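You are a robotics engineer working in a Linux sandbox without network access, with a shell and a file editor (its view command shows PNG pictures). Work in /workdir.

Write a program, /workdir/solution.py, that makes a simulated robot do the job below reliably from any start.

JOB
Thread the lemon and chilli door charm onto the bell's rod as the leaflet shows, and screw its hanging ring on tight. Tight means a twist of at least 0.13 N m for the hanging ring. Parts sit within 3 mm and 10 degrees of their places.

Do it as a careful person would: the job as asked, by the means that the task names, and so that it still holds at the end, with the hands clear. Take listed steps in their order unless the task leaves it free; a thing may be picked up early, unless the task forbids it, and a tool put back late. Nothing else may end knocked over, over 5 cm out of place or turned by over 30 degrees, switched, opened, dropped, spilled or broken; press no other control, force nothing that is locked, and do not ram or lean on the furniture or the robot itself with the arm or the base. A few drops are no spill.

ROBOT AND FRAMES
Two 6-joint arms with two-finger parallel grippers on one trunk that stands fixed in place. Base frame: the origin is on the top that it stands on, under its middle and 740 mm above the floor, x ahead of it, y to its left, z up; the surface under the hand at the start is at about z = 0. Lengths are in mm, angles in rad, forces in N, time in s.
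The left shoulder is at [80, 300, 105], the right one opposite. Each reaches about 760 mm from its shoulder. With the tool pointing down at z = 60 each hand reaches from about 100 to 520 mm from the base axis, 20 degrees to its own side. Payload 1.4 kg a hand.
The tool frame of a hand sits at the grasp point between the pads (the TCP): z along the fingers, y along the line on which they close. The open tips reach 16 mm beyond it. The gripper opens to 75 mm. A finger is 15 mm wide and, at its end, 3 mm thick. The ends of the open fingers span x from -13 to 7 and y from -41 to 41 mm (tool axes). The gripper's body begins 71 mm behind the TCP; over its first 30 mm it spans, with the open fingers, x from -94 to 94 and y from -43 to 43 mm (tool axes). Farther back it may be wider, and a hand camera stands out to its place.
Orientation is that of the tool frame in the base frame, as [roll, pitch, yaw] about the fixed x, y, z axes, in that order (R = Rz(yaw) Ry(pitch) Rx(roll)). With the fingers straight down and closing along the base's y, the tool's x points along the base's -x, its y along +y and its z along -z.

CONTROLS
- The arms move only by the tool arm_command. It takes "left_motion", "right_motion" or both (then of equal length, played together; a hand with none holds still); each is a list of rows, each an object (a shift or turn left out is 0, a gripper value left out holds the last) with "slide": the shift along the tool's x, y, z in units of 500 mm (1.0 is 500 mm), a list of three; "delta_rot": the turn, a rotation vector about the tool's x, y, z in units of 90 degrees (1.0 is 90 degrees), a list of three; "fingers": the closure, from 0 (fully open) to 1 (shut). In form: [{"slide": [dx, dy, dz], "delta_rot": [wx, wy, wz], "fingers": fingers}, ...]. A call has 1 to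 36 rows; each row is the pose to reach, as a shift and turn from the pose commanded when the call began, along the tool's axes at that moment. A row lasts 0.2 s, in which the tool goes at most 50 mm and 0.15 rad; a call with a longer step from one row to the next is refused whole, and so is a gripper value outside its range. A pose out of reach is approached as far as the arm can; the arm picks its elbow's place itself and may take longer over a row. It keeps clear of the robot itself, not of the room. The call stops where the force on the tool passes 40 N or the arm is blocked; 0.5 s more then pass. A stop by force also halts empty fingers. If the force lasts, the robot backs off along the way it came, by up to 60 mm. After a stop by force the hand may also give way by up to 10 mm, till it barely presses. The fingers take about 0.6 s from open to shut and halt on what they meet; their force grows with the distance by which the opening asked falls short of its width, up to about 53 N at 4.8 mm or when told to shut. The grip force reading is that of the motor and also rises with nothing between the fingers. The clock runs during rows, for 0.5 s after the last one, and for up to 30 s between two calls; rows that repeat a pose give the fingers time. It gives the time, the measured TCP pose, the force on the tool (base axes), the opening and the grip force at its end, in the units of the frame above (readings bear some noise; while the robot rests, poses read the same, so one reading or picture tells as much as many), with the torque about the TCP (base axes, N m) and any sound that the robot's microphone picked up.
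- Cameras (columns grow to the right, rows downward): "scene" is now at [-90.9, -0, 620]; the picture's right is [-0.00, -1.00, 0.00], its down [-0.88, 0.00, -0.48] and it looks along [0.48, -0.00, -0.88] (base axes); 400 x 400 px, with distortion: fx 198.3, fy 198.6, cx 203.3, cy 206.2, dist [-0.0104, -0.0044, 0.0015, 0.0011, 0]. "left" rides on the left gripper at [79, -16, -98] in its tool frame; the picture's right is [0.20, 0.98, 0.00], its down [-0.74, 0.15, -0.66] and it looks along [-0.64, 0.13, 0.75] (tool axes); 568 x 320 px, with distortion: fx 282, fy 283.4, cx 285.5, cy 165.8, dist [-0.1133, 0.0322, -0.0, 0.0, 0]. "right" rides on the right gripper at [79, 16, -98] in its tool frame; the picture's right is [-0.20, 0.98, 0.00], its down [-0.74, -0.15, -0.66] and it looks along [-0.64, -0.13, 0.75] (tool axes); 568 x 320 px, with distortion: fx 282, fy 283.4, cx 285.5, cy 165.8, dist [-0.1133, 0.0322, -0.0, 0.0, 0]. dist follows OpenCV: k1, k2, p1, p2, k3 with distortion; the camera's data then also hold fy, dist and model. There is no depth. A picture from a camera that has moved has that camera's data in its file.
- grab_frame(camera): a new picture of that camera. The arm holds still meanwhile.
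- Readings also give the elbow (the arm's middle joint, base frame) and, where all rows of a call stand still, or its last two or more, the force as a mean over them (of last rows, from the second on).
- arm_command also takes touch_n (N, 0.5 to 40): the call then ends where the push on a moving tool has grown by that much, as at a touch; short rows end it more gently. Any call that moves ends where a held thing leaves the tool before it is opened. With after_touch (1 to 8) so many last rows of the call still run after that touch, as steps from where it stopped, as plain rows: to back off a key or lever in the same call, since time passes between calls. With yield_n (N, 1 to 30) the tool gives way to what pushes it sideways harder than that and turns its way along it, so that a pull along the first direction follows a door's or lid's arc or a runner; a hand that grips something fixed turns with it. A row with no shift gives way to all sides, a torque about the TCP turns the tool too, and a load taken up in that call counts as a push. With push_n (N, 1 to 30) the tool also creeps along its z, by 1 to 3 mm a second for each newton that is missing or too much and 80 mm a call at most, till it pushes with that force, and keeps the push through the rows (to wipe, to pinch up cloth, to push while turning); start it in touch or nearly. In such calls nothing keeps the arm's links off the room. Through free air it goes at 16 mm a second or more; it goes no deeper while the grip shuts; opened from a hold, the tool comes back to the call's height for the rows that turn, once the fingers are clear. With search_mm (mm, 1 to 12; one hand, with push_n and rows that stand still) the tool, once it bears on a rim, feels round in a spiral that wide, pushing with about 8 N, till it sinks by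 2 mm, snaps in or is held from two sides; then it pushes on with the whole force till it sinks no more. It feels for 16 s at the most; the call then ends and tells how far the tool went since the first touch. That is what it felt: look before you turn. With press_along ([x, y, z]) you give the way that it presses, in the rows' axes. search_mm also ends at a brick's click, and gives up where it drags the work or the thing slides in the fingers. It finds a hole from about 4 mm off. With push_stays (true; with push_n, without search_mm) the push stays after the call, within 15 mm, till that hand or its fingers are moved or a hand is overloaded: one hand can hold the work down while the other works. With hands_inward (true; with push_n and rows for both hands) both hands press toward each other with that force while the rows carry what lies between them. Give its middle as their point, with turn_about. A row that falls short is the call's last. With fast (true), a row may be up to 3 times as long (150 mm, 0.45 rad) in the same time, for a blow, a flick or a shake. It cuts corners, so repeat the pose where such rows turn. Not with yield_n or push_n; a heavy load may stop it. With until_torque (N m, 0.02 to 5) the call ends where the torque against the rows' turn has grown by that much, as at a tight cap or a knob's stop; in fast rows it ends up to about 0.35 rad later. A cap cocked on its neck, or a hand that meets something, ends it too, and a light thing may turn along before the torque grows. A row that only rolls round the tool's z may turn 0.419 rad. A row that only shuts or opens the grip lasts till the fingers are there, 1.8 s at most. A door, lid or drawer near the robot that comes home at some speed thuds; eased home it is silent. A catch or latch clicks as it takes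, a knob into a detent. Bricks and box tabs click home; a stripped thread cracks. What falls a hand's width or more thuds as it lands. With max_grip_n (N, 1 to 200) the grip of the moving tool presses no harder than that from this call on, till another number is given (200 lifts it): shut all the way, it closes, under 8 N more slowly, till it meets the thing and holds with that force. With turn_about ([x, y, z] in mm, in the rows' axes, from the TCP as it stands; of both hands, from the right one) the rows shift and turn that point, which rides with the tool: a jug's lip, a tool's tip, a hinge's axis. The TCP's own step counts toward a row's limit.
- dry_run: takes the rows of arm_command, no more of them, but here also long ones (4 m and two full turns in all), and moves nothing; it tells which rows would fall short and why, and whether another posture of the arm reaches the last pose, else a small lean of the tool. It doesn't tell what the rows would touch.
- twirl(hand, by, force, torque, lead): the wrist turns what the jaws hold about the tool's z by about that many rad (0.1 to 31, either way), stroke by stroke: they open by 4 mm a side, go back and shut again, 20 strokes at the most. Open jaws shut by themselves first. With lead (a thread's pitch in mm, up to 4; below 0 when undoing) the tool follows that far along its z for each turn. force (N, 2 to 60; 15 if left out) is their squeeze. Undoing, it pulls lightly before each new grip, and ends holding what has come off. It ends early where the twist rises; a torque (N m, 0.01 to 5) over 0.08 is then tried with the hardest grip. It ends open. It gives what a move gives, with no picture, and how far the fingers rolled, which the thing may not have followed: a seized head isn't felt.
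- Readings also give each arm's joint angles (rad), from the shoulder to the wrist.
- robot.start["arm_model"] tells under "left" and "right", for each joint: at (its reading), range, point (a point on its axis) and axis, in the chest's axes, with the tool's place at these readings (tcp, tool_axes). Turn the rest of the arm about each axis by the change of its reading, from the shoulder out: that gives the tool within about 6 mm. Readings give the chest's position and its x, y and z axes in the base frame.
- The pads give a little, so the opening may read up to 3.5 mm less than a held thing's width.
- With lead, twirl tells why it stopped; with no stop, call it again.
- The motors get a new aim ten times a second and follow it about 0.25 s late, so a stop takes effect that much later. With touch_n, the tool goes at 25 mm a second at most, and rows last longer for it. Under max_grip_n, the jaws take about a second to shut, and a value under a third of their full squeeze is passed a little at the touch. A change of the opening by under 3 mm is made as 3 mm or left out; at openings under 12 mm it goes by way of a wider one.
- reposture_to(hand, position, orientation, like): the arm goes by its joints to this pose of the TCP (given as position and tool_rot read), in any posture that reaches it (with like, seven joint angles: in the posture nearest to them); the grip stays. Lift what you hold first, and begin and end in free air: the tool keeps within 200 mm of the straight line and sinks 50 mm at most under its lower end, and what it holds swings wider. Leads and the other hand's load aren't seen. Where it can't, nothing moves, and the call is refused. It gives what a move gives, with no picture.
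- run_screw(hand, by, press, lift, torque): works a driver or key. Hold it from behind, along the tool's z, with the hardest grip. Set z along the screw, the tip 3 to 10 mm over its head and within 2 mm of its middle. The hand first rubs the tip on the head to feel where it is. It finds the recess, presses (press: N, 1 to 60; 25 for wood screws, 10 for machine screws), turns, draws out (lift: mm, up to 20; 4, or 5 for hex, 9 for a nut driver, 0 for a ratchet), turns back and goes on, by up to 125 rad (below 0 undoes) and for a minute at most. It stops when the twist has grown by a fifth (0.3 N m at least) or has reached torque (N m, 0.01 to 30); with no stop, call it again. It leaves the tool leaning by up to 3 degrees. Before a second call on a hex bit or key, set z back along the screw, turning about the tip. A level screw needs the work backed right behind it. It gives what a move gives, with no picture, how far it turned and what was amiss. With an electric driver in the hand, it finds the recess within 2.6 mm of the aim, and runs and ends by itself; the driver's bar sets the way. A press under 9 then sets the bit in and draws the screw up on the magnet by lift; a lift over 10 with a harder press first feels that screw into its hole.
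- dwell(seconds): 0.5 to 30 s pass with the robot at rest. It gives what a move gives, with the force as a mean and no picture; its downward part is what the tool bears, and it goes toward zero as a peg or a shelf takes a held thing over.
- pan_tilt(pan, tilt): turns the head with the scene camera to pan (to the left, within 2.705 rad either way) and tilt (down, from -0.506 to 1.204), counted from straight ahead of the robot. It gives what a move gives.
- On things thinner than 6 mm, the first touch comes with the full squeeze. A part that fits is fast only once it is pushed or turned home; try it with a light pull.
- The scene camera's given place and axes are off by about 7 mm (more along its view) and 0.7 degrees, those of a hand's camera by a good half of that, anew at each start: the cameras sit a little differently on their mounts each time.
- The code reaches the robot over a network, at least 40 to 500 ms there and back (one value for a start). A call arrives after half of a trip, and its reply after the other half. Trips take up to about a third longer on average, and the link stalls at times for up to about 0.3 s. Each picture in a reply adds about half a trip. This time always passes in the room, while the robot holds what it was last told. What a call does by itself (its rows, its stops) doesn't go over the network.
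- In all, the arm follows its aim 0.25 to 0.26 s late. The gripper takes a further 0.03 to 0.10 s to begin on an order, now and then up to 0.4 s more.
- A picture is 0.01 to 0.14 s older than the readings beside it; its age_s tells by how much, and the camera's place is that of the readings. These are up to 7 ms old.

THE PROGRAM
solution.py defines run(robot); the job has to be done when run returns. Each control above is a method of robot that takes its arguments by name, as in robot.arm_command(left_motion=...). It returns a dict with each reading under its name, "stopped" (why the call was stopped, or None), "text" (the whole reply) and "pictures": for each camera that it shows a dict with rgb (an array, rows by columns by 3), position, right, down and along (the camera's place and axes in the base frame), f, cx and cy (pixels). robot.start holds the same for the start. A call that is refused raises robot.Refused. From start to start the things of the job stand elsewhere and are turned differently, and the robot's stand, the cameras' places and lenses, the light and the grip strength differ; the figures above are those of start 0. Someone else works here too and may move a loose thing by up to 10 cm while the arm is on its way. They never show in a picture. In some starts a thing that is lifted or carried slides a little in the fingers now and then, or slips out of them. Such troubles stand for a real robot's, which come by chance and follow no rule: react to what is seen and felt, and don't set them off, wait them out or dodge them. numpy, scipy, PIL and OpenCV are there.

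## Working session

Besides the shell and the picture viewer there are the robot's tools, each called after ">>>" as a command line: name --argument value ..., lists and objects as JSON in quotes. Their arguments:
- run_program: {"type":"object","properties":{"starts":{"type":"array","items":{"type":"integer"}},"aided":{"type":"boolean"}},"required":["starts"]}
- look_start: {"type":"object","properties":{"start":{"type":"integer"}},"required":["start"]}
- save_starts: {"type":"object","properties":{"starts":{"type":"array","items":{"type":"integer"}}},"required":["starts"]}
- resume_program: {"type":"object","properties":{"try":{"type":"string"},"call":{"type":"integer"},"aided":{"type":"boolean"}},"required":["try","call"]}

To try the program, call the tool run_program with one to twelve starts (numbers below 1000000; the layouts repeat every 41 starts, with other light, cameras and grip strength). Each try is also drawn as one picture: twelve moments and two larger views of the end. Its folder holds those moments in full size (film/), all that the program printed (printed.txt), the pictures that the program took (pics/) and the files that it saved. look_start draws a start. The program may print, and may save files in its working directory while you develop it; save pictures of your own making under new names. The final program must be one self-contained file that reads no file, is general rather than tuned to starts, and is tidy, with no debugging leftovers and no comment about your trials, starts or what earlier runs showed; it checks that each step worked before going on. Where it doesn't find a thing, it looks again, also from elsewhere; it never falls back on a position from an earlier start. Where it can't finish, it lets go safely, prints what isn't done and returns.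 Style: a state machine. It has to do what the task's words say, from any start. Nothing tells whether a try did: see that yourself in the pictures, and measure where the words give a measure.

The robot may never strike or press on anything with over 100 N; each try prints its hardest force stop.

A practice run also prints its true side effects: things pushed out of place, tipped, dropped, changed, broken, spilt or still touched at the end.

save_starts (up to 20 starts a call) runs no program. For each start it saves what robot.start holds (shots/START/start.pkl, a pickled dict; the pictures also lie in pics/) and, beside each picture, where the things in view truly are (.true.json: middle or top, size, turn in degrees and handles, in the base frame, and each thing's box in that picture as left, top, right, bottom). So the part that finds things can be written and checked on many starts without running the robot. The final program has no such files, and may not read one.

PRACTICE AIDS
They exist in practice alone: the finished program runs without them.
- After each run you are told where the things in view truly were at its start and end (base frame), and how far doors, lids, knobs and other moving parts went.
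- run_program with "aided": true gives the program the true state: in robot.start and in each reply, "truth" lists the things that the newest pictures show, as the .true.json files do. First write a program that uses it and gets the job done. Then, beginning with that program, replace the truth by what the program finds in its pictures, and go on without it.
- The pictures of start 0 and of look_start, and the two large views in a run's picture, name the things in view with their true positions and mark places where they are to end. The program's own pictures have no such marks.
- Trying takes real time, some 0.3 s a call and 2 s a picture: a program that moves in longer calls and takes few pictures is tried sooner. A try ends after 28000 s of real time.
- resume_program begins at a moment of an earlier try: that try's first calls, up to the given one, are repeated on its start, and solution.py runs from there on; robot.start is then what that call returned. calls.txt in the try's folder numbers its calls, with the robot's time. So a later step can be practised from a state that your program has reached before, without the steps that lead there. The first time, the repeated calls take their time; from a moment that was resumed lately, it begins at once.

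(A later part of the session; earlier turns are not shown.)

```bash
cd /workdir; wc -l src/*; cat src/00_head.py src/10_geom.py src/20_arm.py
```

```text
    25 src/00_head.py
   119 src/10_geom.py
   124 src/20_arm.py
   280 src/30_shapes.py
   220 src/40_vision.py
   205 src/50_room.py
   132 src/60_rig.py
   206 src/70_survey.py
   259 src/75_parts.py
   210 src/80_plan.py
   223 src/85_hands.py
   136 src/88_ring.py
   267 src/90_job.py
  2406 total
"""Thread the lemon and chilli door charm onto the bell's rod and screw its ring on tight.

The program is a state machine (class Job).  It finds the things in the pictures by fitting
their outlines, calibrates both arms on the threading block, and then takes each part in the
leaflet's order.  One hand threads the part while the other hand's camera watches the rod.

Lengths are in mm and angles in rad.  Poses are 4 x 4 matrices in the base frame.
"""
import contextlib
import enum
import itertools
from collections import namedtuple
from dataclasses import dataclass

import cv2
import numpy as np
from scipy.linalg import block_diag
from scipy.optimize import least_squares
from scipy.sparse.csgraph import dijkstra
from scipy.spatial.distance import cdist
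from scipy.spatial.transform import Rotation


class Setback(Exception):
    """A step did not work out as planned."""
# ------------------------------------------------------------------------------ geometry

X, Y, Z = np.eye(3)
DEG = np.pi / 180


def norm(v):
    return np.linalg.norm(v, axis=-1)


def dot(a, b):
    return np.sum(a * b, axis=-1)


def unit(v):
    return v / np.maximum(norm(v), 1e-12)[..., None]


def wrap(angle):
    return (angle + np.pi) % (2 * np.pi) - np.pi


def rot(axis, angle=1.0):
    """Rotation matrices for the rotation vectors axis * angle."""
    v = np.asarray(axis, float) * np.asarray(angle, float)[..., None]
    return Rotation.from_rotvec(v.reshape(-1, 3)).as_matrix().reshape(v.shape + (3,))


def rotvec(R):
    return Rotation.from_matrix(R.reshape(-1, 3, 3)).as_rotvec().reshape(R.shape[:-1])


def turned(R, v):
    return (R @ np.asarray(v, float)[..., None])[..., 0]


def angle_about(axis, a, b):
    """The turn about the axis that takes direction a toward direction b."""
    return np.arctan2(dot(axis, np.cross(a, b)), dot(a, b) - dot(a, axis) * dot(b, axis))


def angle_between(a, b):
    return np.arctan2(norm(np.cross(a, b)), dot(a, b))


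def swing(a, b):
    """The least rotation that takes direction a to direction b."""
    return rot(unit(np.cross(a, b)), angle_between(a, b))


def heading(v):
    return np.arctan2(v[..., 1], v[..., 0])


def pose(R=np.eye(3), p=(0, 0, 0)):
    R, p = np.asarray(R, float), np.asarray(p, float)
    T = np.zeros(np.broadcast_shapes(R.shape[:-2], p.shape[:-1]) + (4, 4))
    T[..., :3, :3], T[..., :3, 3], T[..., 3, 3] = R, p, 1
    return T


def pose_from_axes(axes, p):
    u, _, v = np.linalg.svd(np.array(axes, float).T)
    return pose(u @ v, p)


def axes(T):
    return T[..., :3, :3]


def place(T):
    return T[..., :3, 3]


def inverse(T):
    back = np.swapaxes(axes(T), -1, -2)
    return pose(back, -turned(back, place(T)))


def mapped(T, points):
    """Points (n, 3) or one point, given in the frame T, in T's parent frame."""
    points = np.asarray(points, float)
    if points.ndim == 1:
        return turned(axes(T), points) + place(T)
    return points @ np.swapaxes(axes(T), -1, -2) + place(T)[..., None, :]


def shifted(T, shift):
    return pose(axes(T), place(T) + shift)


def nudged(T, step):
    """T shifted by step[:3] and turned about its own origin by step[3:]."""
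    return pose(rot(step[..., 3:]) @ axes(T), place(T) + step[..., :3])


def step_between(A, B):
    """The step by which A has to be nudged to become B."""
    turn = rotvec(axes(B) @ np.swapaxes(axes(A), -1, -2))
    return np.concatenate([place(B) - place(A), turn], axis=-1)


def about(point, R):
    """The motion that turns by R about a point."""
    return pose(R, point - turned(R, point))


def tool_axes(azimuth, tilt):
    """Fingers down, then tilted toward the azimuth; they close along a level line."""
    return rot(Z, azimuth) @ rot(-Y, tilt) @ np.diag([-1.0, 1.0, -1.0])


def grid(*ranges):
    """All combinations of the ranges' values, as one flat array for each range."""
    return [values.ravel() for values in np.meshgrid(*ranges, indexing="ij")]


def ramp(value, zero, one):
    return np.clip((value - zero) / (one - zero), 0, 1)
# ------------------------------------------------------------------------------ arm model

JOINTS = [0, 1, 3, 4, 5, 6]          # the third of the seven joint readings is a dummy
FULL_OPENING = 75.0


class Arm:
    """Kinematics of one arm, as the motors read it and as it truly stands.

    Joint angles q are always the motors' readings.  The calibration holds the joints' zero
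    errors (6), the camera's mounting error (6) and the tool's error in the home posture (3).
    """

    HOME = np.array([0.007, 0.45, 1.3, 1.41, 1.566, 0.005])
    SPREAD = np.r_[np.array([0.6, 0.4, 0.4, 3.0, 1.5, 3.5]) * DEG,
                   [3.5] * 3, [0.4 * DEG] * 3, [1.5] * 3]
    SAG_PER_NM = np.array([0, 0.025, 0.015, 0.2, 0.1, 0.2]) * DEG
    PLAY = np.array([0, 0.05, 0.1, 0.2, 0.17, 0.1]) * DEG
    STIFFNESS = np.array([80.0, 80, 80, 10, 10, 10])             # N m for a rad of lag
    LINK_KG = np.array([0, 1.3, 1.0, 0.45, 0.4, 0.6])

    def __init__(self, name, start):
        self.name, self.side = name, 1 if name == "left" else -1
        model, chest = start["arm_model"][name], np.array(start["chest position"])
        self.zero = np.array(model["at"])[JOINTS]
        self.limits = np.array(model["range"])[JOINTS]
        self.point = np.array(model["point"])[JOINTS] + chest
        self.axis = unit(np.array(model["axis"])[JOINTS])
        self.flange = pose_from_axes(model["tool_axes"], model["tcp"] + chest)
        p = self.point
        stretched = self.zero[2] - angle_about(self.axis[1], p[2] - p[1], p[3] - p[2])
        self.limits[2, 0] = stretched + 0.15           # keeps off the elbow's singularity
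        self.limits[4] += [0.2, -0.2]                  # and off the wrist's
        self.wrist = p[4] + self.axis[4] * dot(p[5] - p[4], self.axis[4])
        self.mass_at = np.array([p[0], (p[1] + p[2]) / 2, (p[2] + p[3]) / 2, (p[3] + p[4]) / 2,
                                 p[5], mapped(self.flange, [-35, 0, -90])])
        self.note(start)
        self.mount = inverse(self.read) @ camera_pose(start["pictures"][name])
        self.aim = self.read                           # the pose last commanded
        self.set_calibration(np.zeros(15))
        self.load = None                               # the part in the fingers
        self.grasp = None                              # its pose in the tool frame
        self.held_width = None                         # the opening as it read when it was gripped
        self.way_out = []                              # poses that lead out of close quarters

    def note(self, reply):
        R = Rotation.from_euler("xyz", reply[self.name + "_tool_rot"]).as_matrix()
        self.read = pose(R, reply[self.name + "_position"])
        self.q = self.angles(self.read)
        self.width = reply[self.name + "_width"]
        self.force = np.array(reply[self.name + "_wrist_force"])
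        self.torque = np.array(reply[self.name + "_wrist_torque"])

    def links(self, q):
        """The motion of each link from the model's posture to q."""
        motions = about(self.point, rot(self.axis, q - self.zero))
        for j in range(1, 6):
            motions[..., j, :, :] = motions[..., j - 1, :, :] @ motions[..., j, :, :]
        return motions

    def reading(self, q):
        return self.links(q)[..., 5, :, :] @ self.flange

    def angles(self, T):
        """The joint angles for a read pose; out of reach, the elbow's is beyond its limit."""
        p, a, n = self.point, self.axis, self.axis[1]
        G = T @ inverse(self.flange)
        wrist = mapped(G, self.wrist) - p[0]
        d1 = angle_about(a[0], self.wrist - p[0], wrist)
        R, wrist = rot(a[0], -d1) @ axes(G), p[0] + turned(rot(a[0], -d1), wrist)
        last = turned(R, a[5])
        pitch = angle_about(n, np.cross(n, a[5]), np.cross(n, last))
        d5 = angle_about(a[4], a[5], turned(rot(n, -pitch), last))
        d6 = angle_about(a[5], n, turned(rot(a[4], -d5) @ rot(n, -pitch) @ R, n))
        span = wrist + turned(rot(n, pitch), p[3] - self.wrist) - p[1]
        upper, fore = p[2] - p[1], p[3] - p[2]
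        cos = (dot(span, span) - upper @ upper - fore @ fore) / (2 * norm(upper) * norm(fore))
        d3 = np.arccos(np.clip(cos, -1, 1)) - angle_about(n, upper, fore)
        d2 = angle_about(n, upper + turned(rot(n, d3), fore), span)
        return wrap(self.zero + np.stack([d1, d2, d3, pitch - d2 - d3, d5, d6], axis=-1))

    def leeway(self, q):
        """The least angle between a joint and its limit."""
        return np.minimum(q - self.limits[:, 0], self.limits[:, 1] - q).min(axis=-1)

    def sag(self, q):
        """How far the joints give under the arm's own weight, unseen by the motors."""
        links = self.links(q)
        R, t = axes(links), place(links)
        weight = -9.81e-3 * self.LINK_KG[:, None] * Z
        beyond = np.triu(np.ones((6, 6)))
        moment = beyond @ np.cross(turned(R, self.mass_at) + t, weight)
        moment -= np.cross(turned(R, self.point) + t, beyond @ weight)
        torque = dot(turned(R, self.axis), moment)
        return self.SAG_PER_NM * torque + self.PLAY * np.tanh(torque / 0.15)

    def set_calibration(self, values):
        self.calibration, self.offset = values, values[:6]
        drift = place(self.reading(self.HOME + self.offset) - self.reading(self.HOME))
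        self.base = pose(p=values[12:] - drift)
        self.lens = self.mount @ pose(rot(values[9:12]), values[6:9])

    def true_links(self, q):
        return self.base @ self.links(q + self.offset + self.sag(q))

    def tool(self, q=None):
        """The true pose of the tool."""
        return self.true_links(self.q if q is None else q)[..., 5, :, :] @ self.flange

    def solve(self, T):
        """The readings at which the tool truly stands at T."""
        q = self.angles(inverse(self.base) @ T) - self.offset
        return q - self.sag(q)

    def pushing(self, q, point, force):
        """The command under which the soft arm, held at q, exerts a force at a point."""
        links = self.true_links(q)
        lever = point - turned(axes(links), self.point) - place(links)
        torque = dot(turned(axes(links), self.axis), np.cross(lever, force[..., None, :])) / 1000
        return q + torque / self.STIFFNESS


def camera_pose(picture):
    return pose_from_axes([picture[k] for k in ("right", "down", "along")], picture["position"])
```

```bash
cd /workdir; cat src/88_ring.py src/90_job.py
```

```text
# ------------------------------------------------------------------------------ screwing

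class Screwing:
    """Turns the threaded ring by its eye, up to a quarter of a turn at a stroke.

    The bell stands loose in the block.  Once the ring is seated, the whole charm turns with it,
    unless the bell is pressed down hard enough to hold against the twist.
    """

    TILT, OPENING, SWEEP = 50 * DEG, 45.0, 45 * DEG
    LIGHT_N, HARDEST_GRIP_N = 2.5, 200

    def __init__(self, rig):
        self.rig, self.room = rig, rig.room
        self.chilli, self.ring = rig.room.threaded[-2:]
        self.arm, self.middle = self.best_stand()
        self.azimuth = None           # the hand's, while it is at the ring
        self.idle_twist = []          # what the arm's friction alone makes the twist read

    def eye(self):
        return mapped(self.room.rod, (self.ring.pose[2, 3] + 20.8) * Z)

    def tools(self, azimuth):
        R = tool_axes(azimuth, self.TILT)
        return pose(R, self.eye() - turned(R, PAD))

    def commands(self, arm, azimuth, push):
        return arm.pushing(arm.solve(self.tools(azimuth)), self.eye(), np.multiply.outer(push, -Z))

    def best_stand(self):
        """The arm, and the azimuth round which its strokes have the most room."""
        options = []
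        for arm, aside in itertools.product(self.room.arms, np.arange(-20, 21, 10) * DEG):
            middle = heading(self.eye() - arm.point[0]) + aside
            azimuth = middle + np.linspace(-1.15, 1.15, 7) * self.SWEEP
            q = arm.solve(self.tools(azimuth))
            if self.room.spare(arm, q, self.OPENING, [self.ring]).min() > 0:
                pressing = self.commands(arm, azimuth, np.full(7, 16.0))
                merit = ease(arm, q).min() + ease(arm, pressing, -1).min() - abs(aside)
                options.append((merit, arm, middle))
        merit, arm, middle = max(options, key=lambda option: option[0], default=(-np.inf, 0, 0))
        if not np.isfinite(merit):
            raise Setback("neither hand has room to turn the ring")
        return arm, middle

    def go_to(self, azimuth):
        """Bring the open fingers round the ring's eye, from the given side."""
        rig, arm = self.rig, self.arm
        if not arm.way_out:
            rig.park(self.room.other(arm))
            rig.set_opening(arm, self.OPENING)
            rig.travel(arm, arm.solve(self.stand_off(azimuth)), shake=0)
            self.azimuth = azimuth
        count = int(abs(azimuth - self.azimuth) / (7.5 * DEG)) + 2
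        arm.way_out = [self.stand_off(azimuth)]
        way = self.tools(np.linspace(self.azimuth, azimuth, count))
        if not rig.glide(arm, *way, mm=10, rad=0.14, shake=0.9):
            raise Setback(f"the {arm.name} hand was stopped on its way to the ring")
        self.azimuth = azimuth

    def stand_off(self, azimuth):
        return shifted(self.tools(azimuth) @ pose(p=-25 * Z), 20 * Z)

    def grip_azimuth(self, way):
        """From where the fingers meet the eye squarely, for a stroke in the given way (+ or -)."""
        ideal = self.middle - way * (self.SWEEP - 38 * DEG)
        return ideal + wrap(4 * (heading(self.ring.pose[:3, 0]) - ideal)) / 4

    def meets_flat(self):
        """Whether the fingers would close on the eye's faces rather than on its rim."""
        return abs(np.cos(heading(self.ring.pose[:3, 0]) - self.azimuth)) > 0.7

    def measure(self, view, part):
        """Find a threaded part anew, where it was or else turned; returns whether it shows."""
        room = self.room
        height, yaw = [part.pose[2, 3]], room.yaw_of(part.pose)
        seen = find_on_rod(view, room, part.kind, height, [yaw])
        if seen is None or seen.score < 0.65:
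            turns = np.arange(-9, 9) if part is self.ring else np.arange(-18, 18)
            seen = find_on_rod(view, room, part.kind, height, yaw + turns * 10 * DEG)
        if seen:
            part.pose = seen.pose
            view.hidden = view.hidden | view.silhouette(part.kind.shapes, part.pose, 2)
        return seen is not None

    def sight(self):
        """Measure ring and top chilli with the hand's camera; returns how far the charm turned."""
        room, before = self.room, self.room.yaw_of(self.chilli.pose)
        for aside in (None, 0, 25 * DEG, -25 * DEG):
            if aside is not None:
                self.go_to(self.middle + aside)
            view = self.rig.look(self.arm).pin()
            if self.measure(view, self.ring) and self.measure(view, self.chilli):
                turn = wrap(room.yaw_of(self.chilli.pose) - before)
                for part in room.threaded[:-2]:
                    part.pose = about(place(room.rod), rot(Z, turn)) @ part.pose
                return turn
        raise Setback("the ring and the top chilli don't show on the rod")

    def make_ready(self, way=-1):
        """Go where the next stroke begins; returns how far the charm turned since the last look."""
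        self.go_to(self.grip_azimuth(way))
        turn = self.sight()
        if abs(self.grip_azimuth(way) - self.azimuth) > 10 * DEG:
            self.go_to(self.grip_azimuth(way))
        return turn

    def gap_below(self):
        """The gap between the ring's foot and the top chilli."""
        return (self.ring.pose - self.chilli.pose)[2, 3] - RING.half - self.chilli.kind.half

    def sweep(self, azimuth, pushes):
        """Turn the gripping hand to an azimuth while its push goes from one force to another."""
        count = int(max(abs(azimuth - self.azimuth) / (5 * DEG), np.ptp(pushes) / 2)) + 1
        way, push = (np.linspace(a, b, count + 1)[1:] for a, b in ((self.azimuth, azimuth), pushes))
        if not self.rig.play(self.arm, self.commands(self.arm, way, push)):
            raise Setback(f"the stroke was stopped: {self.rig.stop}")
        self.ring.pose = about(self.eye(), rot(Z, azimuth - self.azimuth)) @ self.ring.pose
        self.azimuth, self.arm.way_out = azimuth, [self.stand_off(azimuth)]

    def stroke(self, angle, push=LIGHT_N, grip=GRIP_N):
        """Grip the eye, press and turn.  Returns the twist as it read at the end of the turn."""
        rig, arm = self.rig, self.arm
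        end = np.clip(self.azimuth + angle, *np.sort([self.azimuth,
                                                      self.middle + np.sign(angle) * self.SWEEP]))
        rig.grip(arm, grip)
        try:
            if arm.width < 2:
                raise Setback("the fingers did not close on the ring")
            self.sweep(self.azimuth, (0, push))
            self.sweep(end, (push, push))
            twist = (arm.torque + np.cross(place(arm.tool()) - self.eye(), arm.force) / 1000)[2]
            self.sweep(end, (push, 0))
        finally:
            rig.set_opening(arm, self.OPENING)
        return twist
# ------------------------------------------------------------------------------ the job

class State(enum.Enum):
    SURVEY = enum.auto()              # find the big things from the head
    CALIBRATE = enum.auto()           # find the arms' errors by looking at the block
    FIND = enum.auto()                # find and measure the next part, and plan its way
    PICK = enum.auto()
    LAY_DOWN = enum.auto()            # put it where it can be taken better
    LINE_UP = enum.auto()
    THREAD = enum.auto()
    CHECK = enum.auto()               # see how it sits on the rod
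    ADJUST = enum.auto()
    RUN_DOWN = enum.auto()            # screw the ring down till it is seated
    TIGHTEN = enum.auto()
    SQUARE_UP = enum.auto()           # turn the charm on till it faces as it did
    RECOVER = enum.auto()
    GIVE_UP = enum.auto()
    CLEAR = enum.auto()               # take the hands away
    DONE = enum.auto()


class Job:
    """The state machine.  Each state is a method that returns the next state."""

    HEAD_POSES = [(0, 1.07), (0.25, 1.0), (-0.25, 1.0), (0, 0.85)]
    MOST_SETBACKS, MOST_STROKES = 10, 30

    def __init__(self, robot):
        self.rig = Rig(robot)
        self.room, self.scout = self.rig.room, Scout(self.rig)
        self.hands = Hands(self.rig, self.scout)
        self.count = 0                # steps whose part has been seen in its place
        self.setbacks = 0             # since the last progress
        self.adjustments = 0          # of the present part
        self.failed = None            # the state that met the last setback
        self.last_seen = None         # where the present part was laid down or lost
        self.planner = self.part = self.reach = self.descent = self.screwing = None
        self.facing = None            # the top chilli's yaw before the ring was turned
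        self.tight = False
        self.remarks = []

    def run(self):
        state = State.SURVEY
        while state is not State.DONE:
            try:
                state = getattr(self, state.name.lower())()
            except Setback as setback:
                print(f"{state.name}: {setback}")
                self.setbacks += 1
                if state is not State.RECOVER:
                    self.failed = state
                state = State.RECOVER if self.setbacks <= self.MOST_SETBACKS else State.GIVE_UP

    @property
    def step(self):
        return STEPS[self.count]

    def survey(self):
        rig, room = self.rig, self.room
        if self.setbacks:
            rig.turn_head(*self.HEAD_POSES[self.setbacks % len(self.HEAD_POSES)])
        find_furniture(rig.look_from_head(), room, rig.rng)
        for arm in room.arms:
            rig.park(arm)
        find_furniture(rig.look_from_head(), room, rig.rng)
        if (room.board is None or room.tray is None) and self.setbacks < 3:
            raise Setback("the board or the tray is not in sight")
        return State.CALIBRATE

    def calibrate(self):
        rig, room, sightings = self.rig, self.room, []
        for arm in room.arms:
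            rig.park(room.other(arm))
            sightings += filter(None, [sight_fingers(rig, arm)])
            visited, wanted = [], len(sightings) + 6
            while len(sightings) < wanted:
                q = block_viewpoint(rig, arm, visited)
                if q is None or len(visited) == 10:
                    raise Setback(f"the {arm.name} hand's camera does not find the block")
                visited.append(q)
                rig.travel(arm, q)
                sightings += filter(None, [sight_block(rig, arm)])
                if len(sightings) > wanted - 6:
                    misfits = calibrate(room, sightings)
        if np.median(misfits) > 8:
            raise Setback("the sightings of the block do not agree")
        views = [s.view for s in sightings if s.q is not None]
        for s in sightings:
            if s.q is not None:
                s.view.pose, s.view.spread = s.arm.tool(s.q) @ s.arm.lens, View.SPREAD
        refine_furniture(views, room, rig.rng)
        self.setbacks = 0
        return State.FIND

    def find(self):
        room, kind = self.room, self.step.kind
        if self.planner is None or self.planner.step is not self.step:
            self.planner = Planner(room, self.step)
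        planner = self.planner
        home = room.tray if kind in (GREEN, RED) else room.board
        near = place(room.block if home is None else home)
        parts = self.scout.search(kind, near if self.last_seen is None else self.last_seen)
        parts.sort(key=lambda part: -planner.pick_for_rod(part)[0])
        for part in parts:
            self.part = self.scout.inspect(part)
            self.reach = planner.pick_for_rod(self.part)[1] or planner.pick_for_table(self.part)[1]
            if self.reach:
                return State.PICK
        raise Setback(f"no {kind.name} can be taken as it lies")

    def pick(self):
        self.hands.pick(self.part, self.reach)
        self.hands.measure_grasp(self.reach.arm)
        return State.LINE_UP

    def lay_down(self):
        arm, part, planner = self.reach.arm, self.part, self.planner
        _, reach = planner.set_down(arm, part, inverse(arm.grasp), self.reach.width,
                                    planner.rest_places(part))
        self.rig.park(self.room.other(arm))
        if reach:
            self.hands.lay_down(reach)
        else:
            self.hands.put_away(arm)
        self.last_seen = place(part.pose)
        self.setbacks += 1
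        return State.FIND if self.setbacks <= self.MOST_SETBACKS else State.GIVE_UP

    def line_up(self):
        arm = self.reach.arm
        self.descent = self.planner.descent(arm, inverse(arm.grasp), self.reach.width, 0.01)
        if self.descent.top is None:
            return State.LAY_DOWN
        self.hands.line_up(arm, self.descent)
        return State.THREAD

    def thread(self):
        self.hands.thread(self.reach.arm, self.descent)
        return State.CHECK

    def check(self):
        room, step = self.room, self.step
        seen = self.scout.inspect_rod(step, self.reach.arm)
        if seen is None:
            room.threaded.pop()
            room.seen[:], self.last_seen = False, place(room.rod)
            raise Setback(f"the {step.kind.name} is not on the rod")
        self.part = room.threaded[-1] = seen
        high = seen.pose[2, 3] - step.seat
        askew = 0 if step.yaw is None else abs(wrap(room.yaw_of(seen.pose) - step.yaw))
        if high > 4 or askew > 5 * DEG:
            if self.adjustments < 4:
                return State.ADJUST
            self.remarks.append(f"the {step.kind.name} of step {self.count + 1} sits {high:.0f} mm "
                                f"high and {askew / DEG:.0f} degrees askew")
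        self.count += 1
        self.setbacks, self.adjustments, self.last_seen = 0, 0, None
        return State.FIND if self.count < len(STEPS) else State.RUN_DOWN

    def adjust(self):
        self.adjustments += 1
        reach = self.planner.regrip(self.part)
        if reach is None:
            raise Setback(f"the {self.part.kind.name} can't be reached on the rod")
        self.hands.adjust(reach)
        return State.CHECK

    def run_down(self):
        screwing = self.screwing = self.screwing or Screwing(self.rig)
        if self.facing is None:
            self.facing = self.room.yaw_of(screwing.chilli.pose)
        screwing.make_ready()
        for _ in range(self.MOST_STROKES):
            twist = screwing.stroke(-np.pi)
            if screwing.make_ready() > -12 * DEG:
                screwing.idle_twist.append(twist)
            elif screwing.gap_below() < 1.5:
                return State.TIGHTEN
            else:
                for _ in range(4):
                    screwing.make_ready(+1)
                    screwing.stroke(np.pi)
                raise Setback("the ring bound before it was down")
        raise Setback("the ring does not run down its thread")

    def tighten(self):
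        screwing = self.screwing
        screwing.make_ready()
        for push in (12, 12, 16, 20):
            while not screwing.meets_flat() or screwing.azimuth < screwing.middle + 25 * DEG:
                screwing.stroke(-np.pi)
                screwing.make_ready()
            twist = screwing.stroke(-80 * DEG, push, screwing.HARDEST_GRIP_N)
            twist -= np.median(screwing.idle_twist or [0.12])
            bell_slipped = screwing.make_ready() < -15 * DEG
            if bell_slipped and twist > 1.3 * TIGHT_NM:
                self.tight = True
                return State.SQUARE_UP
        raise Setback(f"the ring took a twist of only {twist:.2f} N m")

    def square_up(self):
        screwing = self.screwing
        for _ in range(10):
            turn = wrap(self.facing + RING_DRAG - self.room.yaw_of(screwing.chilli.pose))
            if abs(turn) < 2 * DEG:
                return State.CLEAR
            if turn > 20 * DEG:
                turn -= 2 * np.pi
            screwing.make_ready(np.sign(turn))
            screwing.stroke(turn, 0.5)
            screwing.sight()
        raise Setback("the charm does not turn to face as it did")

    def recover(self):
        """Get the hands out of close quarters, and go on from what is in them and on the rod."""
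        rig, room = self.rig, self.room
        if self.failed in (State.SURVEY, State.CALIBRATE):
            return State.SURVEY
        for arm in room.arms:
            if arm.load and arm.width < 2:
                self.note_loss(arm)
            rig.withdraw(arm)
        for arm in room.arms:
            if arm.load and arm.width > arm.held_width - 4 and self.setbacks % 3:
                self.hands.measure_grasp(arm)
                return State.LINE_UP
            if arm.load:
                self.hands.put_away(arm)
                self.last_seen = place(self.part.pose)
        if self.count == len(STEPS):
            return State.SQUARE_UP if self.tight else State.RUN_DOWN
        return State.CHECK if len(room.threaded) > self.count else State.FIND

    def note_loss(self, arm):
        """A part that slipped out lies anywhere below, or on the rod if it was lost over it."""
        self.last_seen = place(arm.tool() @ arm.grasp) * [1, 1, 0]
        self.room.seen[:] = False
        if norm(self.last_seen - place(self.room.rod)) < 12:
            self.rig.set_opening(arm, arm.held_width + LET_GO + 1)
            self.hands.hand_over_to_rod(arm)
        arm.load = None

    def give_up(self):
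        for arm in self.room.arms:
            if arm.load:
                with contextlib.suppress(Setback):
                    self.hands.put_away(arm)
        self.remarks += [f"step {number}, the {step.kind.name}, is not on the rod"
                         for number, step in enumerate(STEPS, 1) if number > self.count]
        self.remarks.append("the charm is turned askew" if self.tight else "the ring is not tight")
        return State.CLEAR

    def clear(self):
        for arm in self.room.arms if self.room.block is not None else []:
            try:
                self.rig.park(arm)
            except Setback as setback:
                self.remarks.append(f"a hand may not be clear: {setback}")
        for remark in self.remarks:
            print("Not done:", remark)
        if not self.remarks:
            print("The charm is threaded and its ring is tight.")
        return State.DONE


def run(robot):
    Job(robot).run()
```

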